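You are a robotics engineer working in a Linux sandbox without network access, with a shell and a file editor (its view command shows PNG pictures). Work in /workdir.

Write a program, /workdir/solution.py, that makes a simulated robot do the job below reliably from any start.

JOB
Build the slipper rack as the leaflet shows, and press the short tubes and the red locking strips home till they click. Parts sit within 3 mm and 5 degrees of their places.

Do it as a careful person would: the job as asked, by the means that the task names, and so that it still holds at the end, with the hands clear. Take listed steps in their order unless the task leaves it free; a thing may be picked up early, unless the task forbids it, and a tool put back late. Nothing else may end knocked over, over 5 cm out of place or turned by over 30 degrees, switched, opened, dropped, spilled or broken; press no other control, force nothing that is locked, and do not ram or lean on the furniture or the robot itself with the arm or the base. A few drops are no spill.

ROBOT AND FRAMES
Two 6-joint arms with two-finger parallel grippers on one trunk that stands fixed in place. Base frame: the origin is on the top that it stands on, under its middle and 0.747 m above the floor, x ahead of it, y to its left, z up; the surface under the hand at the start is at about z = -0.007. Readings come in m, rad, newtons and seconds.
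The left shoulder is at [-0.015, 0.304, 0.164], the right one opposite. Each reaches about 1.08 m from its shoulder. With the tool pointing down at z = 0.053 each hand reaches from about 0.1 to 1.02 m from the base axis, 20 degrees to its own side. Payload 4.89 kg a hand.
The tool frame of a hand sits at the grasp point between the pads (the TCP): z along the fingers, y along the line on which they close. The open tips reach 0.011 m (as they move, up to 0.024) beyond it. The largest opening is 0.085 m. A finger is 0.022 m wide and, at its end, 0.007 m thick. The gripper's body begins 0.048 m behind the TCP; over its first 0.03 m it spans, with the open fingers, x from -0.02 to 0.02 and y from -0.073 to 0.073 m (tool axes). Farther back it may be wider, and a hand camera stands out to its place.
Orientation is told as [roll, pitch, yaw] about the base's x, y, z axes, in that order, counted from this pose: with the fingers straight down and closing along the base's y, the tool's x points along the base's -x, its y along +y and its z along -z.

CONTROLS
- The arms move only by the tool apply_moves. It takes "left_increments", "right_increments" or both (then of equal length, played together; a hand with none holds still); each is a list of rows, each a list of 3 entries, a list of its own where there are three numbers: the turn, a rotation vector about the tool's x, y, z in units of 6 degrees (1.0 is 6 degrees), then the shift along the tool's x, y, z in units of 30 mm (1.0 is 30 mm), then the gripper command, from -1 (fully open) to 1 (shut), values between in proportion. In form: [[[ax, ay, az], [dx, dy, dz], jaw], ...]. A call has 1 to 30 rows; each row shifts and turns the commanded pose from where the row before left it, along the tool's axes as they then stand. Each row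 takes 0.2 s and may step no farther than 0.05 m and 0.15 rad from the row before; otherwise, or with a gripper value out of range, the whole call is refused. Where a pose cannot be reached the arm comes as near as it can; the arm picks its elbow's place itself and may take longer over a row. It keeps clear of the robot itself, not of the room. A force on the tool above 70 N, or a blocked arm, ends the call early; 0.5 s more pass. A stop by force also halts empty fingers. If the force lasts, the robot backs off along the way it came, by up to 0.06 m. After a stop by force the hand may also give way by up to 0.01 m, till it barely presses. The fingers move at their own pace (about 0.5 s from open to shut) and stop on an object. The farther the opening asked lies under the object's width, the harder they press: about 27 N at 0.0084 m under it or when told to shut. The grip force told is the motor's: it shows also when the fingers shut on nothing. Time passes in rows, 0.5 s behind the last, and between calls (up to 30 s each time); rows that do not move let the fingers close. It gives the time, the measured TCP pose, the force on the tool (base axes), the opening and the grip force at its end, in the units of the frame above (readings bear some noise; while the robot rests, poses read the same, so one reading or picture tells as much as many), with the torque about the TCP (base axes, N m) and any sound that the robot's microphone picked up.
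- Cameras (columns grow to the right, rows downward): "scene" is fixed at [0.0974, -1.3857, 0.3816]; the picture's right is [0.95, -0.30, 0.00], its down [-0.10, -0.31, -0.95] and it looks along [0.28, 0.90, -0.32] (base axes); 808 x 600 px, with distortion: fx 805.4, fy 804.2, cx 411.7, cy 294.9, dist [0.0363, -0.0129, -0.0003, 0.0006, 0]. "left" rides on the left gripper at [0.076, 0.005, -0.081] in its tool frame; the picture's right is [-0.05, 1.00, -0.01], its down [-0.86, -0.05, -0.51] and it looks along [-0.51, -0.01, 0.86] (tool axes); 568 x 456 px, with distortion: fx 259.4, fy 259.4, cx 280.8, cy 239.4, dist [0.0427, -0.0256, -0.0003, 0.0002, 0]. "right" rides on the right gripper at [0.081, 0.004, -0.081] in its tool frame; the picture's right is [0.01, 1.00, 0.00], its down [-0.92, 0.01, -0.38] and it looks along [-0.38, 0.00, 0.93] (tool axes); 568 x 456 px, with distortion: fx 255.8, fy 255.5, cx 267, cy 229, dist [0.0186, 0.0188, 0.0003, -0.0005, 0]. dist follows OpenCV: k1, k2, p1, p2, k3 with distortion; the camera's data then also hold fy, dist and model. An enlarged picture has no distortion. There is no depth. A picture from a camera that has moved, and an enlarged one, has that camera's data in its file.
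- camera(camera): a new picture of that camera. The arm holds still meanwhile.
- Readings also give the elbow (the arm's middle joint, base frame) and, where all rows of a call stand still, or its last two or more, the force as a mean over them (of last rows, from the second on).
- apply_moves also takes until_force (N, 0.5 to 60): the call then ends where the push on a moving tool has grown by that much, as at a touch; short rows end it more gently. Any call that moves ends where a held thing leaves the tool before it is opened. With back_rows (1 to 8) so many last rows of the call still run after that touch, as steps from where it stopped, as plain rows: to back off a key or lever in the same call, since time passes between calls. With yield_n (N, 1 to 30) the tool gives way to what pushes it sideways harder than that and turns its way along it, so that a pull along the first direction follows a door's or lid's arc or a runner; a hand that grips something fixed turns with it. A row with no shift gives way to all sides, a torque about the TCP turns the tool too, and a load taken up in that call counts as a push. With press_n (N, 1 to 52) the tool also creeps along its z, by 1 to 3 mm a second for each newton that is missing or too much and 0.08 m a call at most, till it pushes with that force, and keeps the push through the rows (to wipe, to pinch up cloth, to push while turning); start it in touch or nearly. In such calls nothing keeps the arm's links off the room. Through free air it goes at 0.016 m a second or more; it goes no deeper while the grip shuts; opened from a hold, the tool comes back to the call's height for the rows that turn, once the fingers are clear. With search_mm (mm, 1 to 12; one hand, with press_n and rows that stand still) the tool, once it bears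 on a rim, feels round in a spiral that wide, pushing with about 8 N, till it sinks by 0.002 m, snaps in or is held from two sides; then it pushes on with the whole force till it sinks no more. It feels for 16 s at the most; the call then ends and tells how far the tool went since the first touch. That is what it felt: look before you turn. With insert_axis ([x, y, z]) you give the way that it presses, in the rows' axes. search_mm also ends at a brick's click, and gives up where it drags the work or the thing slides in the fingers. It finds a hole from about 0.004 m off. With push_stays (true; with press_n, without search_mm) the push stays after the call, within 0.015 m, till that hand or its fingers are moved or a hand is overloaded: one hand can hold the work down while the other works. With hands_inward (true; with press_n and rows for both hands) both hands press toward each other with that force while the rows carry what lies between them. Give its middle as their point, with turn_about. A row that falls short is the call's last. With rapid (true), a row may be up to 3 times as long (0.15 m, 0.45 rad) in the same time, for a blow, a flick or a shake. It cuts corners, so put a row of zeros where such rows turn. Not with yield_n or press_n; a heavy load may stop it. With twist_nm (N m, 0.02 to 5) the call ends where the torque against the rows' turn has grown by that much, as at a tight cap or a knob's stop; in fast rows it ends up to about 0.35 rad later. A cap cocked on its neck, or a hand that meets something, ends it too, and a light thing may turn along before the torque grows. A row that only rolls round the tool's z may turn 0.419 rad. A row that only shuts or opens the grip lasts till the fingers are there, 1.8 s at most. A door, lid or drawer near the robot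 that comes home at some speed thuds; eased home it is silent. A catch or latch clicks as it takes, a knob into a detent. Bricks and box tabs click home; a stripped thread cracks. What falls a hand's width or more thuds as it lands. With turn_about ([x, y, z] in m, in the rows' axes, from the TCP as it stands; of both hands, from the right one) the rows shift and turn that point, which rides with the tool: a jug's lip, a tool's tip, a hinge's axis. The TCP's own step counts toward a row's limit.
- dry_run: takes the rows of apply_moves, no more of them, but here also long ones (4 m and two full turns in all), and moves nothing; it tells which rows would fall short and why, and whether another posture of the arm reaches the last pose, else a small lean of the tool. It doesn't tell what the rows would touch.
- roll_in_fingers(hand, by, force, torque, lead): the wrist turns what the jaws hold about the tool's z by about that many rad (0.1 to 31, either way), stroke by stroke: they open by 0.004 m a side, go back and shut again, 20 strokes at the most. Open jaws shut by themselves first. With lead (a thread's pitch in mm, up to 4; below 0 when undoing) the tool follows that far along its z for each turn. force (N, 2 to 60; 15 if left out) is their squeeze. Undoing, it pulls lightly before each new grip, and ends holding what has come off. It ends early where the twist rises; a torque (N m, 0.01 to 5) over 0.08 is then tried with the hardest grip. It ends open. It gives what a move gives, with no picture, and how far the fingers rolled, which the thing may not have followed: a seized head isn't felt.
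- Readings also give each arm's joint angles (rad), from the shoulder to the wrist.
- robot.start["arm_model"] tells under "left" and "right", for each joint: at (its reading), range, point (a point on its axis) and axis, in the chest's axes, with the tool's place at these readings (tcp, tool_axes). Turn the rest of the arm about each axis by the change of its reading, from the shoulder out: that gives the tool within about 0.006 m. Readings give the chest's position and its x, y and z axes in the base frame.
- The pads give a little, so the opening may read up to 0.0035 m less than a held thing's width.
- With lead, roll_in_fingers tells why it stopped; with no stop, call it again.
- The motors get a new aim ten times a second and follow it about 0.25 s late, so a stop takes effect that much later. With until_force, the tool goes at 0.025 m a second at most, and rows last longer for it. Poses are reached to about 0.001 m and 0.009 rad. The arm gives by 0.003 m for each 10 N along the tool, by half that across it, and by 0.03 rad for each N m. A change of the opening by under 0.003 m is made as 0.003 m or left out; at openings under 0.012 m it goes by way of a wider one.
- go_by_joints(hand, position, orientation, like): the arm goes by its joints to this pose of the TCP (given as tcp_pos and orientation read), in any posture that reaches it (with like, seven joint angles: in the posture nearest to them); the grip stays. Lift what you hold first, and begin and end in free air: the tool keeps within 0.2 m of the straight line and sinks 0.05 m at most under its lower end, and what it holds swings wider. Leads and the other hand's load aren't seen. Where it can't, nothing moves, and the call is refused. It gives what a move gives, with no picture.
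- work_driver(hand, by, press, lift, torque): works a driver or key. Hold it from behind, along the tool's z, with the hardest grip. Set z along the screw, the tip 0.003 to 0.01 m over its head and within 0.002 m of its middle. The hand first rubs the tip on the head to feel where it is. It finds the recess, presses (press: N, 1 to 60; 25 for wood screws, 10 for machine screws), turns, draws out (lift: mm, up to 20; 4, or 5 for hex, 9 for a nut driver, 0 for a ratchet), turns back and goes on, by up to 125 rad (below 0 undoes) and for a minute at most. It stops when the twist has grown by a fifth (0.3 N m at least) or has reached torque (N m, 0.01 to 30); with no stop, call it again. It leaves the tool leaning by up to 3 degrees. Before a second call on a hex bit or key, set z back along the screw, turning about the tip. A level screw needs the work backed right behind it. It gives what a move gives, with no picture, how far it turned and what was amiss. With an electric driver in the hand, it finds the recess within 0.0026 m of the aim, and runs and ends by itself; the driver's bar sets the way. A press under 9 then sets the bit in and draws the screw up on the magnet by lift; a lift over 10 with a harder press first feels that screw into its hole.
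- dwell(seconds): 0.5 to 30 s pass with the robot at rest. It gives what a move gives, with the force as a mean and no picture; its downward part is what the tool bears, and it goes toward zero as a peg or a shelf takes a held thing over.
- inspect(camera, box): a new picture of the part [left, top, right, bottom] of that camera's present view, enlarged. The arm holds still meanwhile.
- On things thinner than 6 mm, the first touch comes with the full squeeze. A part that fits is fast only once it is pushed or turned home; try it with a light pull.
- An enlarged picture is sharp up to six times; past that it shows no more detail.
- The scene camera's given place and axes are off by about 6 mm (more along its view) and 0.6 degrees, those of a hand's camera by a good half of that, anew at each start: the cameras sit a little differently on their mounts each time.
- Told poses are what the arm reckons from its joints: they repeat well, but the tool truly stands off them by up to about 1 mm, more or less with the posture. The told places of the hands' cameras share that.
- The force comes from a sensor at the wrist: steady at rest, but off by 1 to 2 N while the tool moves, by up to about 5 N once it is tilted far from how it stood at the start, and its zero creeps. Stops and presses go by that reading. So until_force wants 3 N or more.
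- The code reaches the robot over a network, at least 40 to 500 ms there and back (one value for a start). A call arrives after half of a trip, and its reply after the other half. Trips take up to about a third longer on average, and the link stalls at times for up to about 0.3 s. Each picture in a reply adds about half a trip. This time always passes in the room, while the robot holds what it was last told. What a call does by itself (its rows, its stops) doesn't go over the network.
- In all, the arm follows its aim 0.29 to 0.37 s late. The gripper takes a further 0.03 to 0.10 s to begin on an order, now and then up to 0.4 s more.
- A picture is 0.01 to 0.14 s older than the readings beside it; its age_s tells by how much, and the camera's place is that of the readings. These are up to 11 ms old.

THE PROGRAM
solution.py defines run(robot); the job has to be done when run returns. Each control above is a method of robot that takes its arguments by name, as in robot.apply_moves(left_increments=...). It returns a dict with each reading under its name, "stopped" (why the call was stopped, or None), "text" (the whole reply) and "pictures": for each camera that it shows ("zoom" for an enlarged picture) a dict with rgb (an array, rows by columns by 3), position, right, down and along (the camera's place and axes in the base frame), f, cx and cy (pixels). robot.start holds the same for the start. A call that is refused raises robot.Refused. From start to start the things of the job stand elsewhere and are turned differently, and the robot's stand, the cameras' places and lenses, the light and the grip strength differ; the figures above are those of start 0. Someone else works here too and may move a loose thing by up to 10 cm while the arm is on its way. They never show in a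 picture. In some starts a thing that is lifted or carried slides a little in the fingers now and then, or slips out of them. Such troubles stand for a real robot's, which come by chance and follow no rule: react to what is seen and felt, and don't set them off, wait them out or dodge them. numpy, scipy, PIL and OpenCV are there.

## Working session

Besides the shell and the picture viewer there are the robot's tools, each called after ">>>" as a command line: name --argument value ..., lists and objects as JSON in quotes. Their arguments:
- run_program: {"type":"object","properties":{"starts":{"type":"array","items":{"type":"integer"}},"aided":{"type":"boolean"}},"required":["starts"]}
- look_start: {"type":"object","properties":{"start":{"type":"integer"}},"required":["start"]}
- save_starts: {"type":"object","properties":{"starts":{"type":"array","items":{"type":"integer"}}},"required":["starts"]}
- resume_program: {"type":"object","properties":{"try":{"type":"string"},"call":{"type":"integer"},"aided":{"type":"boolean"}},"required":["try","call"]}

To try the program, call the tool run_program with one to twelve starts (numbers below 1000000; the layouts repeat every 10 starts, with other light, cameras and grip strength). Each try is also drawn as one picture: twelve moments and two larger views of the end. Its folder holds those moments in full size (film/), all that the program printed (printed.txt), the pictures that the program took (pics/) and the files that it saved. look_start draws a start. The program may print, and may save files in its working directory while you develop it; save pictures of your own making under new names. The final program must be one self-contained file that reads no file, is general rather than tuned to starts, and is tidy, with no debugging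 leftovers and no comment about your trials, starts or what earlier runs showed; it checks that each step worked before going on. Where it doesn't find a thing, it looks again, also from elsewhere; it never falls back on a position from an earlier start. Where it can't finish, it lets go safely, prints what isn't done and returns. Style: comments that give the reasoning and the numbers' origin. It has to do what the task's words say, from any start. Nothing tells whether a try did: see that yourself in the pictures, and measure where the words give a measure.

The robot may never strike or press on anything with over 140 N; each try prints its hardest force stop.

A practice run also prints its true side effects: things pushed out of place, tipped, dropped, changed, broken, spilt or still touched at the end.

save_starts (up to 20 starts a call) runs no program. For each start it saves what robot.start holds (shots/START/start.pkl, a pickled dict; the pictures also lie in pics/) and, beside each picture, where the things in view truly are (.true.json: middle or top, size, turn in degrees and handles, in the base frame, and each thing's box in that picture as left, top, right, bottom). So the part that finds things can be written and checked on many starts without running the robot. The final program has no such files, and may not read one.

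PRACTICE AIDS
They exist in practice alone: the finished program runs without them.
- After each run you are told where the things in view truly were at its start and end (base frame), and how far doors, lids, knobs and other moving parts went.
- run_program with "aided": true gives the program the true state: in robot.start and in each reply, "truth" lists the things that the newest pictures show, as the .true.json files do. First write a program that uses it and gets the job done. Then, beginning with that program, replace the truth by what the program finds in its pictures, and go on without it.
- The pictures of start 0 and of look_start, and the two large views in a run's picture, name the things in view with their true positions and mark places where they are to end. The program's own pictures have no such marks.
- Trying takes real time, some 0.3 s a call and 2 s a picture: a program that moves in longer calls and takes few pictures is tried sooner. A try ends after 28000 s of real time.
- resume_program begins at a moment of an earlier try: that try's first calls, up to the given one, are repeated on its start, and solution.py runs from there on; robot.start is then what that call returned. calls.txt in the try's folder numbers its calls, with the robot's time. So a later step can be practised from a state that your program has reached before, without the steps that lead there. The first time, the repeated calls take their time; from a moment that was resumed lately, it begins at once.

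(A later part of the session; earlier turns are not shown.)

```bash
cd /workdir; cat dev/p1.py dev/p2.py
```

```text
"""Builds the slipper rack with the right arm and its hand camera.

Steps, in the leaflet's order: four short tubes ("posts") into the base, two side bars onto them
with the notches inward, five long tubes into the notches, two red strips onto the bars' pins.

The rack stands so near the right arm that the arm's shoulder housing sweeps through it. So the
base is first slid outward, and every grasp and path is checked against a model of arm and parts.
Things are found by fitting their edges to pictures. Lengths are in metres, angles in radians, and
poses are 4 x 4 matrices in the base frame.
"""
import itertools

import cv2
import numpy as np
from scipy.spatial.transform import Rotation

# ---------------------------------------------------------------------------------------- frames

X, Y, Z = np.eye(3)


def shift(x=0.0, y=0.0, z=0.0):
    pose = np.eye(4)
    pose[:3, 3] = x, y, z
    return pose


def nudge(step):
    """Pose(s) from six numbers each: a shift and a rotation vector."""
    step = np.asarray(step, float)
    pose = np.zeros(step.shape[:-1] + (4, 4))
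    pose[..., :3, :3] = Rotation.from_rotvec(step[..., 3:].reshape(-1, 3)).as_matrix().reshape(
        step.shape[:-1] + (3, 3))
    pose[..., :3, 3] = step[..., :3]
    pose[..., 3, 3] = 1
    return pose


def turn(axis, angle):
    return nudge([0, 0, 0, *(axis * angle)])


def flat(x, y, z, yaw):
    return nudge([x, y, z, 0, 0, yaw])


def inv(pose):
    return np.linalg.inv(pose)


def apply(pose, points):
    """Points (m x 3) carried by one pose, or by each of a stack of poses."""
    return points @ np.swapaxes(pose[..., :3, :3], -1, -2) + pose[..., None, :3, 3]


def offset(start, end):
    """The six numbers that nudge one pose into another, in the first one's axes."""
    step = inv(start) @ end
    return np.r_[step[:3, 3], Rotation.from_matrix(step[:3, :3]).as_rotvec()]


def raised(pose, height):
    return shift(z=height) @ pose


def yaw_of(pose):
    return np.arctan2(pose[1, 0], pose[0, 0])


def length(vectors):
    return np.linalg.norm(vectors, axis=-1)


def unit(vectors):
    return vectors / (length(vectors)[..., None] + 1e-12)


def spread(half, step):
    """Values from -half to half, zero among them."""
    return np.arange(-round(half / step), round(half / step) + 1) * step


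DOWN = turn(Y, np.pi)           # the tool's axes at orientation [0, 0, 0]
UPRIGHT = turn(Y, -np.pi / 2)   # stands a part's x axis up
HALF_TURN = turn(Z, np.pi)


def tool_pose(reply, side):
    pose = shift(*reply[f"{side}_tcp_pos"])
    pose[:3, :3] = Rotation.from_euler("xyz", reply[f"{side}_orientation"]).as_matrix()
    return pose @ DOWN


def camera_pose(picture):
    pose = shift(*picture["position"])
    pose[:3, :3] = Rotation.from_matrix(np.transpose([picture[axis] for axis in ("right", "down", "along")])).as_matrix()
    return pose


# ----------------------------------------------------------------------------------------- parts
# Sizes of a kit of scale 1, measured in rectified close-ups; the scale of the kit at hand is found
# with the camera. A part's x axis runs along it. Tubes have their origin in the middle, all else
# under the middle. The base's slats run along its y; a bar's notches open toward its -y.

SOCKET_X, SOCKET_Y, SOCKET_TOP, SOCKET_R, BORE_R = 0.095, 0.138, 0.040, 0.013, 0.0082
SLAT_PITCH, SLAT_HALF, SLAT_TOP, RAIL_HALF, RAIL_TOP = 0.036, 0.009, 0.0294, 0.008, 0.0314
POST_HALF, POST_R, POST_SEAT = 0.070, 0.008, 0.014
BAR_HALF, BAR_BODY, BAR_TOP, BAR_SEAT, PIN = 0.013, 0.084, 0.034, 0.136, 0.006
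NOTCH_PITCH, NOTCH_HALF, NOTCH_WALL, NOTCH_DEPTH = 0.034, 0.0066, 0.005, 0.013
TUBE_HALF, TUBE_R, CHAMFER = 0.1422, 0.006, 0.001
STRIP_HALF, STRIP_TOP = 0.108, 0.012
REST_X, REST_Y, REST_TOP, REST_PITCH = 0.090, 0.100, 0.018, 0.042
HOLDER_X, HOLDER_Y, HOLDER_TOP, HOLDER_PITCH, HOLDER_FLOOR = 0.092, 0.019, 0.026, 0.046, 0.005
LEAFLET_HALF, LEAFLET_SLOPE, LEAFLET_LEAN, LEAFLET_DEPTH = 0.210, 0.297, 0.47, 0.19   # A3, whatever the kit's scale

WIDTH = {"post": 2 * POST_R, "tube": 2 * TUBE_R, "bar": 2 * BAR_HALF, "strip": 2 * BAR_HALF,
         "base": 2 * SLAT_HALF}
RODS = {"post": (POST_HALF, POST_R), "tube": (TUBE_HALF, TUBE_R)}
CORNERS = list(itertools.product((1, -1), repeat=2))

# Each kind's bulk as rounded boxes: (middle, half sizes, rounding added all round).
BULK = {
    "base": [((0, 0, RAIL_TOP / 2), (2 * SLAT_PITCH + SLAT_HALF, SOCKET_Y + RAIL_HALF, RAIL_TOP / 2), 0)]
    + [((a * SOCKET_X, b * SOCKET_Y, SOCKET_TOP / 2), (0.007, 0.007, SOCKET_TOP / 2 - 0.006), 0.006)
       for a, b in CORNERS],
    "post": [((0, 0, 0), (POST_HALF - POST_R, 0, 0), POST_R)],
    "tube": [((0, 0, 0), (TUBE_HALF - TUBE_R, 0, 0), TUBE_R)],
    "bar": [((0, 0, BAR_TOP / 2), (STRIP_HALF - 0.006, BAR_HALF - 0.006, BAR_TOP / 2 - 0.006), 0.006)],
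    "strip": [((0, 0, STRIP_TOP / 2), (STRIP_HALF, BAR_HALF, STRIP_TOP / 2), 0)],
    "rest": [((0, 0, 0.002), (REST_X, REST_Y, 0.002), 0)]
    + [((a * (REST_X - 0.01), 0, REST_TOP / 2), (0.01, REST_Y, REST_TOP / 2), 0) for a in (1, -1)],
    "holder": [((0, 0, HOLDER_TOP / 2), (HOLDER_X, HOLDER_Y, HOLDER_TOP / 2), 0)],
}
LEAFLET_FACE = turn(Y, LEAFLET_LEAN)   # from the middle of its foot: x into the sheet, z up along it


class Thing:
    """A thing on the bench, where it was last seen."""

    def __init__(self, kind, pose, scale, on=None):
        self.kind, self.pose, self.scale = kind, pose, scale
        self.on = on   # the thing that it stands in and moves with

    def at(self, pose):
        return Thing(self.kind, pose, self.scale)

    def boxes(self):
        """(pose, half sizes, rounding) of each box of its bulk."""
        if self.kind == "leaflet":   # and the room's wall, which can't be nearer than the back of its stand
            wall = apply(self.pose, np.array([(LEAFLET_DEPTH, y, 0) for y in (LEAFLET_HALF, -LEAFLET_HALF)]))[:, 0].max()
            return [(self.pose @ LEAFLET_FACE @ shift(0.05, 0, LEAFLET_SLOPE / 2),
                     np.array([0.05, LEAFLET_HALF, LEAFLET_SLOPE / 2]), 0.0), (shift(wall + 2), np.full(3, 2.0), 0.0)]
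        k = self.scale
        return [(self.pose @ shift(*np.multiply(middle, k)), np.multiply(half, k), rounding * k)
                for middle, half, rounding in BULK[self.kind]]

    def distance(self, points):
        """How far points lie from its bulk; below zero inside it."""
        least = np.inf
        for pose, half, rounding in self.boxes():
            out = np.abs((points - pose[:3, 3]) @ pose[:3, :3]) - half
            least = np.minimum(least, length(np.maximum(out, 0)) + np.minimum(out.max(-1), 0) - rounding)
        return least

    def ends(self):
        """The two ends of a part's middle line."""
        pose, half, rounding = self.boxes()[0]
        return apply(pose, np.outer((-1, 1), X) * (half[0] + rounding))

    def balls(self):
        """Its bulk as balls (x, y, z, radius) 12 mm apart at most, so that no tube fits between."""
        balls = []
        for pose, half, rounding in self.boxes():
            grid = np.array(list(itertools.product(
                *[np.linspace(-h, h, int(np.ceil(h / 0.006)) + 1) for h in half])))
            grid = grid[(np.abs(grid) > half - 1e-9).sum(1) >= 2]   # the edges are enough
            balls.append(np.c_[apply(pose, grid), np.full(len(grid), rounding)])
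        return np.vstack(balls)


def gaps(middles, radii, things):
    """The gap between each ball and the nearest of the things, 0.1 at most."""
    return np.min([np.full(middles.shape[:-1], 0.1)] + [thing.distance(middles) - radii for thing in things], 0)


def rack_parts(base):
    """The parts in their places on the base, in building order. Far ones come before near ones,
    which would be in the shoulder housing's way."""
    k, top = base.scale, BAR_SEAT + BAR_TOP

    def part(kind, x, y, z, attitude=np.eye(4)):
        return Thing(kind, base.pose @ shift(x * k, y * k, z * k) @ attitude, k, base)

    return ([part("post", a * SOCKET_X, b * SOCKET_Y, POST_SEAT + POST_HALF, UPRIGHT) for a, b in CORNERS]
            + [part("bar", 0, SOCKET_Y, BAR_SEAT), part("bar", 0, -SOCKET_Y, BAR_SEAT, HALF_TURN)]
            + [part("tube", i * NOTCH_PITCH, 0, top - NOTCH_DEPTH + TUBE_R, turn(Z, np.pi / 2))
               for i in range(2, -3, -1)]
            + [part("strip", 0, b * SOCKET_Y, top) for b in (1, -1)])


# ------------------------------------------------------------------------------------- the arm
# Link lengths from robot.start["arm_model"]; the radii of the housings as seen in the pictures.

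UPPER_ARM, FOREARM, WRIST_LINK, HAND_LENGTH, SIDESTEP = 0.425, 0.392, 0.100, 0.242, 0.134
HOUSING_END, HOUSING_R = 0.158, 0.063
TIP, PALM = 0.024, 0.048   # nearly shut fingers end this far beyond the TCP; the palm lies behind it


def hand_balls(opening):
    """Fingers, linkage, body and camera as balls in the tool's frame."""
    pad = opening / 2
    side = [(x, pad + 0.004, z, 0.004) for x in (-0.007, 0.007) for z in (TIP - 0.004, 0.01, 0, -0.01)]
    side += [(0, pad + 0.007, TIP - 0.012, 0.007), (0, pad + 0.009, -0.004, 0.009)]
    side += [(0, pad + 0.014, -0.026, 0.016), (0, pad / 2 + 0.04, -0.05, 0.02), (0, 0.054, -0.075, 0.02)]
    return np.array(side + [(x, -y, z, r) for x, y, z, r in side]
                    + [(0, 0, -0.078, 0.03), (0, 0, -0.11, 0.042), (0, 0, -0.15, 0.042),
                       (0, 0, -0.19, 0.042), (0.085, 0, -0.092, 0.027)])


class Arm:
    """Kinematics of the right arm, elbow up and wrist down, for stacks of tool poses.

    A pose is told by its "stance": heading of the arm, reach and height of the wrist from the
    shoulder, slope of the wrist link, and the last two joints. Moving evenly from one stance to
    another swings the shoulder housing through no more than the angle between them.
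    """

    def __init__(self, start):
        self.shoulder = np.add(start["chest position"], start["arm_model"]["right"]["point"][0])
        self.camera = inv(tool_pose(start, "right")) @ camera_pose(start["pictures"]["right"])

    @staticmethod
    def _axes(heading):
        ahead = np.outer(np.cos(heading), X) + np.outer(np.sin(heading), Y)
        return ahead, np.cross(Z, ahead)

    def stances(self, poses):
        tool_x, tool_y, tool_z, tcp = np.moveaxis(np.asarray(poses)[:, :3], 2, 0)
        wrist = tcp - HAND_LENGTH * tool_z - self.shoulder
        reach = np.sqrt(np.maximum(length(wrist[:, :2]) ** 2 - SIDESTEP ** 2, 0))
        heading = np.arctan2(wrist[:, 1], wrist[:, 0]) - np.arctan2(SIDESTEP, reach)
        ahead, aside = self._axes(heading)
        link = unit(np.cross(tool_z, aside))
        return np.c_[heading, reach, wrist[:, 2], np.arctan2(link[:, 2], (link * ahead).sum(1)),
                     np.arccos(np.clip((tool_z * aside).sum(1), -1, 1)),
                     np.arctan2((tool_y * link).sum(1), -(tool_x * link).sum(1))]

    def _wrist(self, stances):
        ahead, aside = self._axes(stances[:, 0])
        link = np.cos(stances[:, 3:4]) * ahead + np.sin(stances[:, 3:4]) * Z
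        return self.shoulder + SIDESTEP * aside + stances[:, 1:2] * ahead + stances[:, 2:3] * Z, link

    def poses(self, stances):
        aside = self._axes(stances[:, 0])[1]
        wrist, link = self._wrist(stances)
        tool_z = np.cos(stances[:, 4:5]) * aside + np.sin(stances[:, 4:5]) * np.cross(aside, link)
        tool_x = -np.cos(stances[:, 5:]) * link - np.sin(stances[:, 5:]) * np.cross(tool_z, link)
        poses = np.tile(np.eye(4), (len(stances), 1, 1))
        poses[:, :3] = np.stack([tool_x, np.cross(tool_z, tool_x), tool_z, wrist + HAND_LENGTH * tool_z], 2)
        return poses

    def room(self, poses, opening, things, floor, load=np.zeros((0, 4))):
        """The least gap of arm, hand and load (balls in the tool's frame) to the things, the bench
        and the arm itself over all poses; below zero if a pose is out of reach. Gaps of fingers and
        load count fourfold, as their places are known that much better."""
        poses = np.asarray(poses)
        stances = self.stances(poses)
        heading, reach, height, slope, bend, roll = stances.T
        out, up = reach - WRIST_LINK * np.cos(slope), height - WRIST_LINK * np.sin(slope)
        span = np.hypot(out, up)
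        # Under 0.16 the forearm meets the shoulder; the last joint ends at 3.05 rad.
        if (reach.min() < 0.06 or span.min() < 0.162 or span.max() > 0.79 or np.abs(roll).max() > 2.98
                or np.abs(bend - np.pi / 2).max() > 1.25):
            return -1.0
        lean = np.arctan2(out, up) - np.arccos((UPPER_ARM ** 2 + span ** 2 - FOREARM ** 2) / (2 * UPPER_ARM * span))
        if lean.min() < -1.45:
            return -1.0
        ahead, aside = self._axes(heading)
        wrist, link = self._wrist(stances)
        root = self.shoulder + SIDESTEP * aside
        upper = UPPER_ARM * (np.sin(lean)[:, None] * ahead + np.cos(lean)[:, None] * Z)
        knee = wrist - WRIST_LINK * link
        trunk = [(self.shoulder + 0 * aside, self.shoulder + HOUSING_END * aside, HOUSING_R),
                 (root, root + upper, 0.055),
                 (self.shoulder + 0 * aside, self.shoulder * [1, 1, 0] + 0 * aside, 0.07)]
        starts, ends, radii = map(np.array, zip(
            trunk[1], (wrist, knee, 0.048), (knee, knee - SIDESTEP * aside, 0.048),
            (knee - SIDESTEP * aside, self.shoulder + upper, 0.045)))
        limbs = np.linspace(starts, ends, 7)
        # The housing has to swing here from the left, where it is out of everything's way.
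        housing = self.shoulder + HOUSING_END * self._axes(np.linspace(0, heading.min(), 24))[1]
        least = min(gaps(limbs, radii[:, None], things).min(), gaps(housing, HOUSING_R, things).min(),
                    (limbs[..., 2] - radii[:, None]).min() - floor)
        balls = np.vstack([hand_balls(opening), load])
        middles, radii = apply(poses, balls[:, :3]), balls[:, 3]
        bulky = radii >= 0.02
        free = np.minimum(gaps(middles, radii, things), middles[..., 2] - radii - floor + 0.003 * ~bulky)
        least = min(least, (free * np.where(bulky, 1, 4)).min())
        for a, b, radius in trunk:
            rel, axis = middles - a[:, None], (b - a)[:, None]
            along = np.clip((rel * axis).sum(2) / (axis * axis).sum(2), 0, 1)
            # The controller keeps the hand 12 mm from the arm, as dry_run shows.
            least = min(least, (length(rel - along[..., None] * axis) - radius - radii - 0.012 * bulky).min())
        return least

# ---------------------------------------------------------------------------------------- vision
# An outline is a list of edge points with their directions, running so that the thing lies on
# the left as the camera sees it.

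def stroke(start, end, count):
    start, end = np.array(start, float), np.array(end, float)
    along = (np.arange(count)[:, None] + 0.8) / (count + 0.6)   # keeps off the corners
    return np.c_[start + along * (end - start), np.tile(unit(end - start), (count, 1))]
< truncated lines 314-468 >
...pose, rays.reshape(-1, 3)), boxes).reshape(grid.shape[:2])
        free[[0, -1]] = free[:, [0, -1]] = False
        return cv2.resize(free.astype(np.float32), (columns, rows), interpolation=cv2.INTER_NEAREST)

    def project(self, points, pose=None):
        pose = self.pose if pose is None else pose
        local = (points - pose[:3, 3]) @ pose[:3, :3]
        ideal = np.clip(local[..., :2] / np.maximum(local[..., 2:], 1e-4), -3, 3)
        r2 = np.minimum((ideal ** 2).sum(-1, keepdims=True), 2.6)   # the lens model ends at the corners
        k1, k2, p1, p2 = self.lens[:4]
        bent = ideal * (1 + k1 * r2 + k2 * r2 ** 2 + 2 * (ideal @ [p2, p1])[..., None]) + r2 * [p2, p1]
        return self.centre + self.focal * bent

    def edge_pixels(self, points, directions):
        """Pixels of edge points, and the unit normals there that point into the thing."""
        pixels = self.project(points)
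        run = unit(self.project(points + 2e-4 * directions) - pixels)
        return pixels, np.stack([run[..., 1], -run[..., 0]], -1)

    def slopes(self, channel, blur):
        if (channel, blur) not in self._slopes:
            slope = squashed_slopes(self.channels[channel], self.light, self.open)
            self._slopes[channel, blur] = cv2.GaussianBlur(slope, (0, 0), blur) * np.hypot(1, blur / 1.6) if blur else slope
        return self._slopes[channel, blur]


def squashed_slopes(images, light, free):
    """A channel's gradient, its size squashed to under 1 so that faint edges count too."""
    images = [cv2.GaussianBlur(image, (0, 0), 0.8) for image in images]
    slopes = [np.dstack([cv2.Sobel(image, -1, 1, 0), cv2.Sobel(image, -1, 0, 1)]) / 8 for image in images]
    slope = slopes[0] if len(slopes) == 1 else sum(map(doubled, slopes))
    return slope * (free / (length(slope) + 0.04 * light + 1e-6))[..., None]   # half way at 4 % a pixel


def doubled(slopes):
    """Slopes at twice their angle, so that an edge counts the same whichever side is the lighter."""
    x, y = np.moveaxis(slopes, -1, 0)
    return np.stack([x * x - y * y, 2 * x * y], -1) / (length(slopes)[..., None] + 1e-6)


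def scores(views, thing, poses, blur):
    """How well the thing's edges agree with the views at each of many poses, about 0 to 1."""
    total, count = 0.0, 0.0
    for view in views:
        points, directions, used = outline(thing, apply(inv(poses), view.eye[None])[:, 0])
        keep = used.any(0)
        pixels, normals = view.edge_pixels(apply(poses, points[:, keep]),
                                           directions[:, keep] @ np.swapaxes(poses[:, :3, :3], 1, 2))
        slope = sample(view.slopes(CHANNEL[thing.kind], blur), pixels)
        across = (slope * (doubled(normals) if thing.kind in RODS else normals)).sum(-1)
        total = total + (across * used[:, keep]).sum(1)
        count = count + (np.maximum(sample(view.open, pixels), 0.3) * used[:, keep]).sum(1)
    return total / count


def best_of(views, thing, poses, blur):
    """The one of many poses in which the thing agrees best with the views."""
    batches = np.array_split(poses, len(poses) // 3000 + 1)
    return poses[np.concatenate([scores(views, thing, batch, blur) for batch in batches]).argmax()]


def propped(views, part):
    """A fallen part may lie on other things with either end. Gives the pose that suits all views,
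    of those that look the same in the first."""
    ends = apply(part.pose, apply(inv(part.pose), part.ends()) * X)
    sight = views[0].eye - ends
    rises = np.array(list(itertools.product(np.arange(0, 0.07, 0.003), repeat=2)))
    ends = ends + rises[..., None] * sight / sight[:, 2:]
    along = unit(ends[:, 1] - ends[:, 0])
    across = unit(np.cross(Z, along))
    poses = np.tile(np.eye(4), (len(ends), 1, 1))
    poses[:, :3] = np.stack([along, across, np.cross(along, across), ends.mean(1)], 2)
    return best_of(views, part, poses, 1.0)


def scan(views, thing, window, yaws, count=1):
    """The best places for a thing that is shifted within the window (x from, to, y from, to) and
    turned about the vertical: (score, pose), best first. Its outline is slid over the views,
    redrawn as from straight above at the outline's height."""
    cell = 0.002
    level = shift(*-thing.pose[:2, 3]) @ thing.pose
    points, directions, used = outline(thing, apply(inv(level), np.array([[0.0, 0.0, 5.0]])))
    points, directions = apply(level, points[used]), directions[used] @ level[:3, :3].T
    height = np.median(points[:, 2])
    points, directions = (a[np.abs(points[:, 2] - height) < 0.016] for a in (points, directions))
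    border = int(length(points[:, :2]).max() / cell) + 2
    xs, ys = (np.arange(a - border * cell, b + (border + 0.5) * cell, cell) for a, b in (window[:2], window[2:]))
    ground = np.stack(np.meshgrid(xs, ys, [height]), -1)[:, :, 0]
    field, seen = 0.0, 0.0
    for view in views:
        pixels = view.project(ground)
        free = cv2.erode(sample(view.open, pixels), np.ones((3, 3)))
        field = field + squashed_slopes([sample(image, pixels) for image in view.channels[CHANNEL[thing.kind]]],
                                        sample(view.light, pixels) * 1.5, free)
        seen = seen + free
    field = (field / np.maximum(seen, 1)[..., None]).astype(np.float32)
    best, best_yaw = -np.inf, 0.0
    for yaw in yaws:
        spin = turn(Z, yaw)[:3, :3]
        cells = np.round((points @ spin.T)[:, :2] / cell).astype(int) + border
        normals = unit(np.cross(Z, directions @ spin.T)[:, :2])
        template = np.zeros((2 * border + 1, 2 * border + 1, 2), np.float32)
        np.add.at(template, (cells[:, 1], cells[:, 0]), doubled(normals) if thing.kind in RODS else normals)
        marks = cv2.matchTemplate(field, template, cv2.TM_CCORR) / len(points)
        best, best_yaw = np.maximum(marks, best), np.where(marks > best, yaw, best_yaw)
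    found = []
    for _ in range(count):
        row, column = np.unravel_index(best.argmax(), best.shape)
        yaw = best_yaw[row, column]
        found.append((best[row, column], flat(xs[column + border], ys[row + border], 0, yaw) @ level))
        reach = np.array([np.cos(yaw), np.sin(yaw)]) * border   # the same thing, slid along itself
        cv2.line(best, *(tuple(int(v) for v in (column, row) + a * reach) for a in (1, -1)), -1.0, 11)
    return found


def find_edges(view, thing, others, reach):
    """Looks for the thing's edges within reach (m) of where they should be. Gives the outline's
    points in sight, the edge pixel for each, its normal, and how plain the edge is (0 to 1)."""
    points, directions, used = outline(thing, apply(inv(thing.pose), view.eye[None]))
    points, directions = points[used], directions[used]
    world = apply(thing.pose, points)
    pixels, normals = view.edge_pixels(world, directions @ thing.pose[:3, :3].T)
    shown = (sample(view.open, pixels[None])[0] > 0.99) & ~blocked(
        view.eye, world, [box for other in others if other is not thing for box in other.boxes()])
    world, pixels, normals = world[shown], pixels[shown], normals[shown]
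    if not len(world):
        return world, pixels, normals, np.zeros(0)
    width = np.maximum(reach * view.focal[0] / ((world - view.eye) @ view.pose[:3, 2]), 1.5)[:, None]
    steps = spread(width.max() + 1.5, 0.5)
    line = pixels[:, None] + steps[:, None] * normals[:, None]
    sideways = normals[:, None, ::-1] * [1, -1]
    profile = np.dstack([sum(sample(image, line + a * sideways) for a in (-1.5, 0, 1.5)) / 3
                         for image in view.channels[CHANNEL[thing.kind]]])
    slope = np.gradient(profile, 0.5, axis=1)
    slope = (length(slope) if thing.kind in RODS else np.maximum(slope[..., 0], 0)) / sample(view.light, pixels[:, None])
    before, here, after = slope[:, :-2], slope[:, 1:-1], slope[:, 2:]
    plain = here / (here + 0.025) * (here >= before) * (here > after) * (np.abs(steps[1:-1]) <= width)
    pick = np.arange(len(world)), (plain * np.exp(-0.5 * (steps[1:-1] / width) ** 2)).argmax(1)
    fine = 0.25 * (after[pick] - before[pick]) / np.maximum(2 * here[pick] - before[pick] - after[pick], 1e-9)
    return world, pixels + (steps[1:-1][pick[1]] + np.clip(fine, -0.25, 0.25))[:, None] * normals, normals, plain[pick]


def place_by_ends(view, rod, freedom):
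    """Moves a rod, as little as its freedom suggests, so that its ends lie where they show: at the
    first edge that is met on the way out along it. Edges behind it can't mislead this."""
    half, radius = np.multiply(RODS[rod.kind], rod.scale)
    eye = apply(inv(rod.pose), view.eye[None])[0]
    toward, angles = unit(eye * [0, 1, 1]), np.linspace(-0.8, 0.8, 9)[:, None]
    ring = radius * (np.cos(angles) * toward + np.sin(angles) * np.cross(toward, X))
    effects, misses = [], []
    for sign in (1, -1):
        rim = sign * (half - CHAMFER) * X + ring
        ray = unit(rim[4] - eye)
        across = unit(sign * (X - ray[0] * ray))
        steps = spread(0.018, 0.0001)   # across the line of sight
        pixels = view.project(apply(rod.pose, rim + (steps / across[0])[:, None, None] * X))
        run = unit(pixels[-1] - pixels[0])
        change = np.median(length(sample(view.rgb, pixels + run) - sample(view.rgb, pixels - run))
                           * sample(view.open, pixels) / (sample(view.light, pixels) + 1), 1)
        # Along the steel the colour changes by 5 % in two pixels at most, at an end by 10 to 60 %.
        edges = np.flatnonzero((change[:-1] > np.quantile(change, 0.2) + 0.07) & (np.diff(change) < 0))
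        if len(edges):
            effects.append(np.r_[across, np.cross(rim[4], across)] * freedom)
            misses.append(steps[edges[0]])
    if misses:
        rod.pose = rod.pose @ nudge(np.linalg.pinv(effects) @ misses * freedom)


def fit(views, thing, freedom, others=(), reaches=(0.003, 0.002, 0.001, 0.001), riders=(), calibrate=False):
    """Moves the thing so that its outline lies on the edges in the views. Freedom tells how far
    each of its six coordinates is in doubt. Riders are things fixed to it, whose edges count as its
    own. To calibrate, the kit's scale and the camera's mount are fitted too.
    Gives, for each view, the share of the outline in sight that lies on an edge."""
    mount = views[0].mount
    pose, scale, error = thing.pose, thing.scale, mount.error
    doubt = np.r_[freedom, [0.05, 0.005, 0.005, 0.01, 0.01, 0.01, 0.01] if calibrate else []] + 1e-7

    def misses(values, matches):
        thing.pose = pose @ nudge(values[:6])
        if calibrate:
            thing.scale, mount.error = scale * (1 + values[6]), error @ nudge(values[7:])
        return np.concatenate([((view.project(apply(thing.pose, points * thing.scale)) - pixels) * normals).sum(1)
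                               for view, (points, pixels, normals, _) in zip(views, matches)])

    values = np.zeros(len(doubt))
    for reach in reaches:
        whole = [thing] + [rider.at(thing.pose @ inv(pose) @ rider.pose) for rider in riders]
        matches = [[np.concatenate(column) for column in
                    zip(*[find_edges(view, piece, whole[1:] + list(others), reach) for piece in whole])] for view in views]
        # An edge is good to half a pixel, or to 0.25 mm from near by, as the corners are rounded.
        noise = np.concatenate([np.hypot(0.5, 0.00025 * view.focal[0] / length(match[0] - view.eye))
                                for view, match in zip(views, matches)])
        matches = [(apply(inv(thing.pose), points) / thing.scale, *rest) for points, *rest in matches]
        plain = np.concatenate([match[3] for match in matches])
        slopes = np.transpose([misses(values + step, matches) - misses(values - step, matches)
                               for step in np.eye(len(values)) * 1e-5]) / 2e-5
        for _ in range(4):
            miss = misses(values, matches)
            weights = plain ** 2 / (noise ** 2 + (miss * 0.001 / reach) ** 2 * 2)
            weights /= 1 + (miss / noise * 0.0004 / reach) ** 2
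            values = values - np.linalg.solve(slopes.T * weights @ slopes + np.diag(doubt ** -2),
                                              slopes.T @ (weights * miss) + values / doubt ** 2)
        miss = misses(values, matches)
    hits = np.split((np.abs(miss) < 2 * noise) & (plain > 0.35), np.cumsum([len(match[0]) for match in matches])[:-1])
    return np.array([hit.sum() / max(len(hit), 20) for hit in hits])


class Clutter(Thing):
    """The bottles and kitchen rolls that stand about, as a map. A spot is free of them if, in some
    view, the bench or something low shows through the air above it."""

    CELL, TOP = 0.01, 0.218   # they are 0.23 high at most; the arm's model has 0.012 to spare

    def __init__(self, views, kit, leaflet, shoulder):
        super().__init__("clutter", shift(0.03, -1.2, leaflet.pose[2, 3]), 1)
        spots = apply(self.pose, np.moveaxis(np.mgrid[:66, :145, :1], 0, -1)[:, :, 0] * self.CELL)
        from_kit = gaps(spots + 0.004 * Z, 0, kit)
        # A tint, the logarithms of red over green and of green over blue, is the same in shadow.
        tints = [-np.diff(np.log(cv2.GaussianBlur(view.rgb, (0, 0), 1.5) + 4)) for view in views]
        around = [view.project(spots[None, (from_kit > 0.02) & (from_kit < 0.07)]) for view in views]
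        seen = np.vstack([sample(tint, pixels)[sample(view.open, pixels) > 0.99]
                          for view, tint, pixels in zip(views, tints, around)])
        bench = np.median(seen[seen[:, 0] < np.median(seen[:, 0])], 0)
        shown, free = 0, False
        for view, tint in zip(views, tints):
            # White paper is redder than the bench by 0.08 to 0.18, flat cardboard by 0.27 to 0.45.
            low = (length(tint - bench + (0.045, 0)) < 0.1) | (length(tint - bench - (0.39, 0.19)) < 0.2)
            low = cv2.erode(low * view.open, np.ones((5, 5)))
            for height in np.arange(0.01, 0.14, 0.03):
                pixels = view.project(spots + height * Z)
                shown, free = shown + sample(view.open, pixels), free | (sample(low, pixels) > 0.5)
        behind, beside, _ = np.moveaxis(apply(inv(leaflet.pose), spots), 2, 0)
        known = ((from_kit < 0.03) | (behind > -0.03) & (np.abs(beside) < LEAFLET_HALF + 0.03)
                 | (length((spots - shoulder - (0.03, 0.07, 0))[..., :2]) < 0.21))   # the arm's foot and housing
        tall = cv2.morphologyEx(np.uint8((shown > 3) & ~free & ~known), cv2.MORPH_OPEN, np.ones((3, 3)), borderValue=0)
        self.map = np.minimum(cv2.distanceTransform(1 - tall, cv2.DIST_L2, 5) * self.CELL, 1)

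    def boxes(self):
        return []

    def distance(self, points):
        local = points - self.pose[:3, 3]
        cells = np.clip(np.round(local[..., :2] / self.CELL), 0, np.subtract(self.map.shape, 1)).astype(int)
        aside = np.hypot(self.map[cells[..., 0], cells[..., 1]], length(local[..., :2] - cells * self.CELL))
        return np.hypot(aside, np.maximum(local[..., 2] - self.TOP, 0))
```

```bash
cd /workdir; sed -n 8,168p dev/p2.py
```

```text
    along = (np.arange(count)[:, None] + 0.8) / (count + 0.6)   # keeps off the corners
    return np.c_[start + along * (end - start), np.tile(unit(end - start), (count, 1))]


def arc(middle, radius, first, last, count):
    angles = first + (np.arange(count) + 0.5) / count * (last - first)
    out = np.c_[np.cos(angles), np.sin(angles), 0 * angles]
    return np.c_[middle + radius * out, np.sign(last - first) * np.cross(Z, out)]


def and_turned(*pieces):
    """The pieces and their copies half a turn round."""
    edges = np.vstack(pieces)
    return np.vstack([edges, edges * [-1, -1, 1, -1, -1, 1]])


def top_outlines():
    """The upper faces of the things that are found by them."""
    inner, outer = SOCKET_Y - RAIL_HALF, SOCKET_Y + RAIL_HALF
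    base = [stroke((0.078, outer, RAIL_TOP), (-0.078, outer, RAIL_TOP), 24)]
    for i in range(-2, 3):
        x = i * SLAT_PITCH + SLAT_HALF
        base.append(stroke((x, -inner, SLAT_TOP), (x, inner, SLAT_TOP), 14))
        if i < 2:
            base.append(stroke((x, inner, RAIL_TOP), (x + SLAT_PITCH - 2 * SLAT_HALF, inner, RAIL_TOP), 4))
    for x in (SOCKET_X, -SOCKET_X):
        base.append(arc((x, SOCKET_Y, SOCKET_TOP - 0.001), BORE_R, np.pi, -np.pi, 14))
        base.append(arc((x, SOCKET_Y, SOCKET_TOP - 0.0005), SOCKET_R, -np.pi, np.pi, 14))
    h, z = BAR_HALF, BAR_TOP
    bar = [stroke((BAR_BODY, h, z), (-BAR_BODY, h, z), 24), and_turned(arc((SOCKET_X, 0, z), h, -2.1, 2.1, 12))]
    stops = [-BAR_BODY] + [i * NOTCH_PITCH + a * NOTCH_HALF for i in range(-2, 3) for a in (-1, 1)] + [BAR_BODY]
    bar += [stroke((a, -h, z), (b, -h, z), 3) for a, b in zip(stops[::2], stops[1::2])]
    for a, b in zip(stops[1::2], stops[2::2]):
        path = [(a, -h, z), (a, NOTCH_WALL, z), (b, NOTCH_WALL, z), (b, -h, z)]
        bar += [stroke(p, q, 3) for p, q in zip(path, path[1:])]
    rest = [stroke((REST_X, (i + 0.17) * REST_PITCH, REST_TOP), (REST_X, (i + 0.83) * REST_PITCH, REST_TOP), 5)
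            for i in range(-2, 2)] + [stroke((0.065, REST_Y, 0.003), (-0.065, REST_Y, 0.003), 16)]
    rise = LEAFLET_FACE[:3, 2] * 0.12
    leaflet = [stroke(LEAFLET_HALF * Y, -LEAFLET_HALF * Y, 60),
               stroke(-LEAFLET_HALF * Y, rise - LEAFLET_HALF * Y, 10),
               stroke(rise + LEAFLET_HALF * Y, LEAFLET_HALF * Y, 10)]
    return {"base": and_turned(*base), "bar": np.vstack(bar), "rest": and_turned(*rest),
            "leaflet": np.vstack(leaflet)}


TOP_OUTLINES = top_outlines()
CHANNEL = {"base": "white", "bar": "white", "leaflet": "red", "strip": "red", "rest": "red",
           "holder": "red", "post": "steel", "tube": "steel"}


def rod_outline(half, radius, eyes):
    """A rod along x, from each eye: its two flanks and the rims of its ends as far as they show."""
    toward = unit(eyes * [0, 1, 1])[:, None]
    side = np.cross(toward, X)
    front, back = np.linspace(-0.9, 0.9, 7)[:, None], np.linspace(1.2, 2 * np.pi - 1.2, 13)[:, None]
    pieces = []
    for sign in (1, -1):
        pieces.append((np.linspace(-0.95, 0.95, 30)[:, None] * half * X - sign * radius * side, sign * X, True))
        beyond = sign * eyes[:, :1] - half
        hidden = -beyond > length(eyes[:, None, 1:])   # the chamfer faces away from the eye
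        for x, r, angles, shows in ((half - CHAMFER, radius, front, hidden), (half, radius - CHAMFER, front, ~hidden),
                                    (half, radius - CHAMFER, back, beyond > 0.3 * length(eyes[:, None, 1:]))):
            pieces.append((sign * x * X + r * (np.cos(angles) * toward + np.sin(angles) * side),
                           np.cos(angles) * side - np.sin(angles) * toward, shows))
    pieces = [(points, run + 0 * points, np.broadcast_to(shows, points.shape[:2])) for points, run, shows in pieces]
    return [np.concatenate(column, 1) for column in zip(*pieces)]


def box_outline(middle, half, eyes):
    """Silhouette of a box: the edges between a face that the eye sees and one that it doesn't."""
    points, directions, used = [], [], []
    for axis, (a, b) in itertools.product(range(3), CORNERS):
        run, first, second = np.roll(np.eye(3), -axis, 0) * [[1], [a], [b]]
        centre = middle + (first + second) * half
        edge = stroke(centre - run * half, centre + run * half, (20, 9, 2)[axis])[:, :3]
        sees_first, sees_second = (eyes - centre) @ first > 0, (eyes - centre) @ second > 0
        points.append(np.broadcast_to(edge, (len(eyes),) + edge.shape))
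        directions.append(np.where(sees_first, 1, -1)[:, None, None] * np.cross(first, second) + 0 * edge)
        used.append(np.repeat((sees_first != sees_second)[:, None], len(edge), 1))
    return np.concatenate(points, 1), np.concatenate(directions, 1), np.concatenate(used, 1)


def outline(thing, eyes):
    """Edge points, their directions and which of them count, for each eye; all in the thing's frame."""
    k = thing.scale
    if thing.kind in RODS:
        return rod_outline(*np.multiply(RODS[thing.kind], k), eyes)
    if thing.kind not in TOP_OUTLINES:
        middle, half, _ = BULK[thing.kind][0]
        return box_outline(np.multiply(middle, k), np.multiply(half, k), eyes)
    edges = np.tile(TOP_OUTLINES[thing.kind], (len(eyes), 1, 1))
    if thing.kind == "rest":   # its sides are as brown as its top: where one shows, its foot is the edge
        edges[..., 2] *= ((eyes[:, None] - edges[..., :3]) * np.cross(Z, edges[..., 3:])).sum(2) > 0
    return edges[..., :3] * (1 if thing.kind == "leaflet" else k), edges[..., 3:], np.ones(edges.shape[:2], bool)


def blocked(eye, points, boxes):
    """Which points lie behind one of the boxes, seen from the eye."""
    hidden = np.zeros(len(points), bool)
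    for pose, half, rounding in boxes:
        origin, rays = (eye - pose[:3, 3]) @ pose[:3, :3], (points - eye) @ pose[:3, :3] + 1e-12
        low, high = (-half - rounding - origin) / rays, (half + rounding - origin) / rays
        enter, leave = np.minimum(low, high).max(1), np.maximum(low, high).min(1)
        hidden |= (enter < leave) & (leave > 0) & (enter < 0.99)
    return hidden


def sample(image, pixels):
    """Bilinear values of an image at pixels (n x m x 2)."""
    pixels = pixels.astype(np.float32)
    return np.concatenate([cv2.remap(image, part[..., 0], part[..., 1], cv2.INTER_LINEAR)
                           for part in np.array_split(pixels, len(pixels) // 30000 + 1)])


class Mount:
    """How the hand camera truly sits, as a step from its told pose."""

    def __init__(self):
        self.error = np.eye(4)


class View:
    """A picture from the hand camera."""

    def __init__(self, picture, tool, opening, mount):
        self.tool, self.mount, self.told = tool, mount, camera_pose(picture)
        self.focal = np.array([picture["f"], picture.get("fy", picture["f"])])
        self.centre = np.array([picture["cx"], picture["cy"]]) - 0.5   # told from the pixels' corner
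        self.lens = np.array(picture.get("dist", np.zeros(5)), float)
        self.rgb = cv2.GaussianBlur(np.asarray(picture["rgb"], np.float32), (0, 0), 0.7)
        red, green, _ = np.moveaxis(self.rgb, 2, 0)
        # White stands out from the green bench best in red light; red and wood do so by their hue.
        # Steel mirrors its surroundings, and may differ from them either way in either.
        self.channels = {"white": [red.copy()], "red": [red - green], "steel": [red.copy(), red - green]}
        # Edges are weighed against the light around them, so that shadows don't matter.
        self.light = cv2.GaussianBlur((red + green) / 2, (0, 0), 3) + 15
        self.open = self._past_hand(opening)
        self._slopes = {}

    @property
    def pose(self):
        return self.told @ self.mount.error

    @property
    def eye(self):
        return self.pose[:3, 3]

    def _past_hand(self, opening):
        """1 for the pixels that the fingers leave free, else 0."""
        rows, columns = self.light.shape
        grid = np.dstack(np.meshgrid(np.arange(1.5, columns, 4), np.arange(1.5, rows, 4)))
        rays = np.dstack([(grid - self.centre) / self.focal, np.ones(grid.shape[:2])])
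        boxes = [(self.tool @ shift(0, side * (opening / 2 + y), z), np.array(half), 0.0) for side in (1, -1)
                 for y, z, half in ((0.005, 0.002, (0.013, 0.006, 0.024)), (0.02, -0.03, (0.016, 0.018, 0.018)),
                                    (0.033, -0.055, (0.021, 0.032, 0.02)))]
        boxes.append((self.tool @ shift(z=-PALM - 0.02), np.array([0.021, 0.073, 0.02]), 0.0))
        free = ~blocked(self.eye, apply(self.pose, rays.reshape(-1, 3)), boxes).reshape(grid.shape[:2])
        free[[0, -1]] = free[:, [0, -1]] = False
        return cv2.resize(free.astype(np.float32), (columns, rows), interpolation=cv2.INTER_NEAREST)

    def project(self, points, pose=None):
```

```bash
cd /workdir; cat dev/p3.py dev/p3b.py
```

```text
# ---------------------------------------------------------------------------------------- motion

TOUCH = 8    # N; well over the sensor's 2 N of error in motion, well under what makes the grip slip
PRESS = 63   # N; clicks take up to about 49 N, and the arm stops by itself at 70 N


class Trouble(Exception):
    """A step didn't work; the text says how."""


class Missing(Exception):
    """A thing can't be found from anywhere, so it is no use to try again."""


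def line(start, end, step=0.01):
    """Poses from start to end in a straight line, turning evenly; a radian counts as 0.3 m."""
    way = offset(start, end)
    count = int(max(length(way[:3]), 0.3 * length(way[3:])) / step) + 1
    return list(start @ nudge(np.linspace(0, 1, count + 1)[:, None] * way))


class Hand:
    """Sends one hand along poses. Rows count from the commanded pose, so that is kept here."""

    def __init__(self, robot, side):
        self.robot, self.side, self.reply = robot, side, robot.start
        self.aim, self.opening = self.pose, self.read("grip_width")
        self.clicked = False   # whether the part that is being built in has been heard to click home
        self.holds = False     # whether a part should be between the fingers

    def read(self, name):
        return np.array(self.reply[f"{self.side}_{name}"])

    @property
    def pose(self):
        return tool_pose(self.reply, self.side)

    def _rows(self, poses):
        jaw = float(np.clip(1 - self.opening / 0.0425, -1, 1))
        ways = [offset(a, b) for a, b in zip([self.aim] + list(poses), poses)]
        return {f"{self.side}_increments":
                [[(np.degrees(way[3:]) / 6).tolist(), (way[:3] / 0.03).tolist(), jaw] for way in ways]}

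    def send(self, poses, **options):
        """One row for each pose. Gives whether all of them were run."""
        for first in range(0, len(poses), 30):
            part = poses[first:first + 30]
            self.reply = self.robot.apply_moves(**self._rows(part), **options)
            self.clicked |= any(text.startswith("heard") and ("snap" in text or "click" in text)
                                for text in self.reply["text"].splitlines())
            error = offset(part[-1], self.pose)
            # Even the hardest press bends the arm by less than this.
            arrived = not self.reply["stopped"] and length(error[:3]) < 0.03 and length(error[3:]) < 0.06
            self.aim = part[-1] if arrived else self.pose   # a stop moves the commanded pose to the tool
            if self.holds and self.read("grip_width") < 0.004:   # the thinnest part reads 0.008 at least
                self.holds = False
                raise Trouble("a part slipped out of the fingers")
            if not arrived:
                return False
        return True

    def reaches(self, path):
        """Whether the controller would follow the path without meeting the robot itself."""
        poses = [path[i] for i in np.linspace(0, len(path) - 1, min(len(path), 30)).round().astype(int)]
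        return f"{self.side} hand would fall short" not in self.robot.dry_run(**self._rows(poses))

    def follow(self, path, pace=0.04, rest=2):
        """Runs along a path at pace (m a row), starting and ending softly, then rests some rows."""
        ways = np.array([offset(a, b) for a, b in zip(path, path[1:])])
        marks = np.r_[0, np.cumsum(np.maximum(length(ways[:, :3]), 0.32 * length(ways[:, 3:])) + 1e-9)]
        count = int(marks[-1] / pace) + 4
        speeds = np.minimum(np.minimum(np.arange(count) + 1, count - np.arange(count)), 4)
        places = np.interp(np.cumsum(speeds) / speeds.sum() * marks[-1], marks, np.arange(len(path)))
        legs = np.minimum(places.astype(int), len(ways) - 1)
        poses = [path[leg] @ nudge((place - leg) * ways[leg]) for leg, place in zip(legs, places)]
        if not self.send(poses + [path[-1]] * rest):
            raise Trouble(f"the arm was stopped on its way ({self.reply['stopped']})")
        if rest:   # the tool rests at random around the commanded pose, so this keeps the aim from drifting
            self.aim = self.aim @ nudge(0.4 * offset(self.aim, self.pose))

    def go(self, pose, pace=0.03, rest=2):
        self.follow(line(self.aim, pose), pace, rest)

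    def feel(self, poses, force, step=0.005):
        """Goes straight from pose to pose until the push has grown by the force. Gives whether it has."""
        path = [pose for a, b in zip([self.aim] + poses, poses) for pose in line(a, b, step)[1:]]
        return not self.send(path, until_force=float(force))

    def press(self):
        """Pushes straight down, harder and harder, till something clicks or the hand sinks away, as when
        the grip slips. Then it takes the push off."""
        top = self.pose[2, 3]
        for _ in range(9):
            force = self.read("wrist_force")
            if self.clicked or force[2] > PRESS - 3 or self.pose[2, 3] < top - 0.005:
                break
            # The arm gives by 0.3 mm a newton along the tool, and by half that across it.
            self.send(line(self.aim, shift(*0.00015 * force[:2], -0.0003 * min(PRESS - force[2], 15)) @ self.aim, 0.002)[1:])
        self.go(raised(self.aim, self.pose[2, 3] - self.aim[2, 3]))

    def open_to(self, opening):
        self.opening = opening
        self.send([self.aim])
        return float(self.read("grip_width"))



# -------------------------------------------------------------------------------------- planning

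COMFORT = 0.02        # more room than this is of no further use
LEAFLET_PUSH = 0.04   # things may end 5 cm from their places
ENGAGEMENT = {"post": SOCKET_TOP - POST_SEAT, "bar": POST_SEAT + 2 * POST_HALF - BAR_SEAT,
              "tube": NOTCH_DEPTH, "strip": PIN}   # how far each part goes into its place


def choose_site(base, leaflet, leeway, things, shoulder):
    """Where to build, and how far the leaflet has to give way for it.

    The shoulder housing should pass the near posts and, if it can be had, the nearest long tube;
    the hand needs room beside the rack over each loose part; and little should be moved."""
    k, (x, y, z) = base.scale, base.pose[:3, 3]
    moves = np.array(list(itertools.product(np.arange(-0.02, 0.15, 0.005), spread(0.12, 0.005), [0], [0], [0],
                                            spread(0.32, 0.04))))
    poses = nudge(moves + [x, y, z, 0, 0, yaw_of(base.pose)])
    corners = np.array([(a * SOCKET_X, b * SOCKET_Y, 0) for a, b in CORNERS]) * k
    sweep = HOUSING_END + HOUSING_R
    past_posts = length((apply(poses, corners) - shoulder)[..., :2]).min(1) - BAR_HALF * k - sweep
    past_tubes = -apply(inv(poses), shoulder[None])[:, 0, 0] - (2 * NOTCH_PITCH + TUBE_R) * k - sweep
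    parts = apply(inv(poses), np.array([thing.pose[:3, 3] for thing in things if thing.kind in ENGAGEMENT]))
    beside = length(np.maximum(np.abs(parts[..., :2]) - corners[0, :2], 0)).min(1)
    worth = (8 * np.minimum(past_posts, 0.008) + 2 * np.minimum(past_posts, COMFORT) + 2 * np.minimum(past_tubes, 0.012)
             + 3 * np.minimum(beside, 0.05) + np.minimum(beside, 0.07)
             - 0.1 * length(moves[:, :2]) - 0.02 * np.abs(moves[:, 5]))
    rim = base.at(np.eye(4)).balls()
    rim = rim[rim[:, 2] < 0.007] + [0, 0, 0.004, 0]
    options = [(value - 0.3 * push, push, pose) for push in (0, leeway / 2, leeway)
               for free in [gaps(apply(poses, corners + 0.008 * Z), SOCKET_R * k,
                                 things + [leaflet.at(leaflet.pose @ shift(push))]).min(1) > 0.005]
               for value, pose in zip(worth[free], poses[free])]
    for _, push, pose in sorted(options, key=lambda option: -option[0]):
        way = np.array(line(base.pose, pose, 0.02)[1:])
        if gaps(apply(way, rim[:, :3]), rim[:, 3], things + [leaflet.at(leaflet.pose @ shift(push))]).min() > 0.003:
            return pose, push
    return base.pose, 0


def alike(kind):
    """The turns that leave a part as it was."""
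    if kind == "post":
        return [flip @ turn(X, angle) for flip in (np.eye(4), HALF_TURN) for angle in np.arange(16) * np.pi / 8]
    if kind == "tube":
        return [flip @ turn(X, angle) for flip in (np.eye(4), HALF_TURN) for angle in spread(0.3, 0.15)]
    return [np.eye(4), HALF_TURN] if kind == "strip" else [np.eye(4)]


def holds(part, floor, camera):
    """The ways to hold a part as it lies: (cost, the tool's pose in the part's frame)."""
    k, height = part.scale, part.pose[2, 3] - floor

    def over(along, tips, tilt):
        """From above, with the lowest corner of the finger tips at a height in the part's frame."""
        return shift(along, 0, tips + TIP * np.cos(tilt) + 0.011 * abs(np.sin(tilt))) @ DOWN @ turn(Y, tilt)

    tilts = spread(0.45, 0.15)
    if part.kind == "post" and abs(part.pose[2, 0]) > 0.7:
        # Both ends stay in the camera's view. In an upright hold it can be pressed home at once.
        return [(cost + 0.2 * bool(tilt), shift(POST_HALF * k - depth) @ UPRIGHT @ turn(Y, tilt))
                for cost, depth in ((0, 0.026), (0.4, 0.005)) for tilt in tilts]
    if part.kind == "post":   # lying: half of the quarter turn is made at each end of the way
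        return [(0, over(POST_HALF * k - 0.008, 0.0015 - height, -tilt)) for tilt in (0.65, 0.8, 0.95)]
    if part.kind == "base":   # by a slat; at an outer one the fingers can't wedge between its neighbours
        return [(0.5 * (abs(slat) < 2), shift(slat * SLAT_PITCH * k) @ turn(Z, way) @ over(0, SLAT_TOP * k - 0.007, 0))
                for slat in range(-2, 3) for way in (np.pi / 2, -np.pi / 2)]
    if part.kind == "bar":
        return [(6 * abs(along), flip @ over(along, 0.008, tilt))
                for flip in (np.eye(4), HALF_TURN) for along in (-0.051 * k, -0.017 * k, 0.017 * k) for tilt in tilts]
    if part.kind == "tube":   # beside a rail of the rest
        half, tips, places = TUBE_HALF, max(0.0015 - height, -0.008), ((0, 0.016 - (REST_X - 0.02) * k),
                                                                      (0.25, -0.017 - REST_X * k))
    else:
        half, tips, places = STRIP_HALF, 0.0015, ((0, 0.078 - STRIP_HALF * k), (0.4, 0.04 - STRIP_HALF * k))
    ways = [(cost, over(along, tips, tilt)) for tilt in tilts for cost, along in places]
    # Tubes and strips show how they sit in the fingers only by an end, so that has to be in view.
    ends = [(inv(hold @ camera) @ shift(-half * k, 0, 0.01))[:3, 3] for _, hold in ways]
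    return [way for way, end in zip(ways, ends) if -end[1] / end[2] < 0.77]


def approach_width(part):
    """The opening to come at a part with. Between slats and between tubes there is little to spare."""
    return WIDTH[part.kind] * part.scale + {"base": 0.005, "tube": 0.007}.get(part.kind, 0.01)


def grasps(arm, part, goal, things, floor):
    """The ways to take a part to a goal pose, easiest first: (cost, hold, start, end). The last two
    are the part's pose and the goal, turned so that the hold fits them."""

    def cost(pose, hold, load):
        tool = pose @ hold
        tilt = np.arccos(np.clip(-tool[2, 2], -1, 1))
        if tilt > 1.0:
            return np.inf
        column = [raised(tool, height) for height in (0, 0.02, 0.045, 0.07, 0.1, 0.13, 0.16, 0.2, 0.25)]
        room = arm.room(column, approach_width(part), things, floor)
        if room > 0 and part.kind != "base":   # which is only slid
            room = min(room, arm.room(column[2:], approach_width(part), things, floor, load))
        return tilt + 2 * (1 - min(room / COMFORT, 1)) ** 3 if room > 0 else np.inf

    ways = []
    for hold_cost, hold in holds(part, floor, arm.camera):
        load = part.at(inv(hold)).balls()
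        ends = [sorted(((cost(pose @ same, hold, load), pose @ same) for same in alike(part.kind)),
                       key=lambda end: end[0])[:3] for pose in (part.pose, goal)]
        ways += [(hold_cost + first + second, hold, start, end)
                 for (first, start), (second, end) in itertools.product(*ends) if first + second < np.inf]
    return sorted(ways, key=lambda way: way[0])
```

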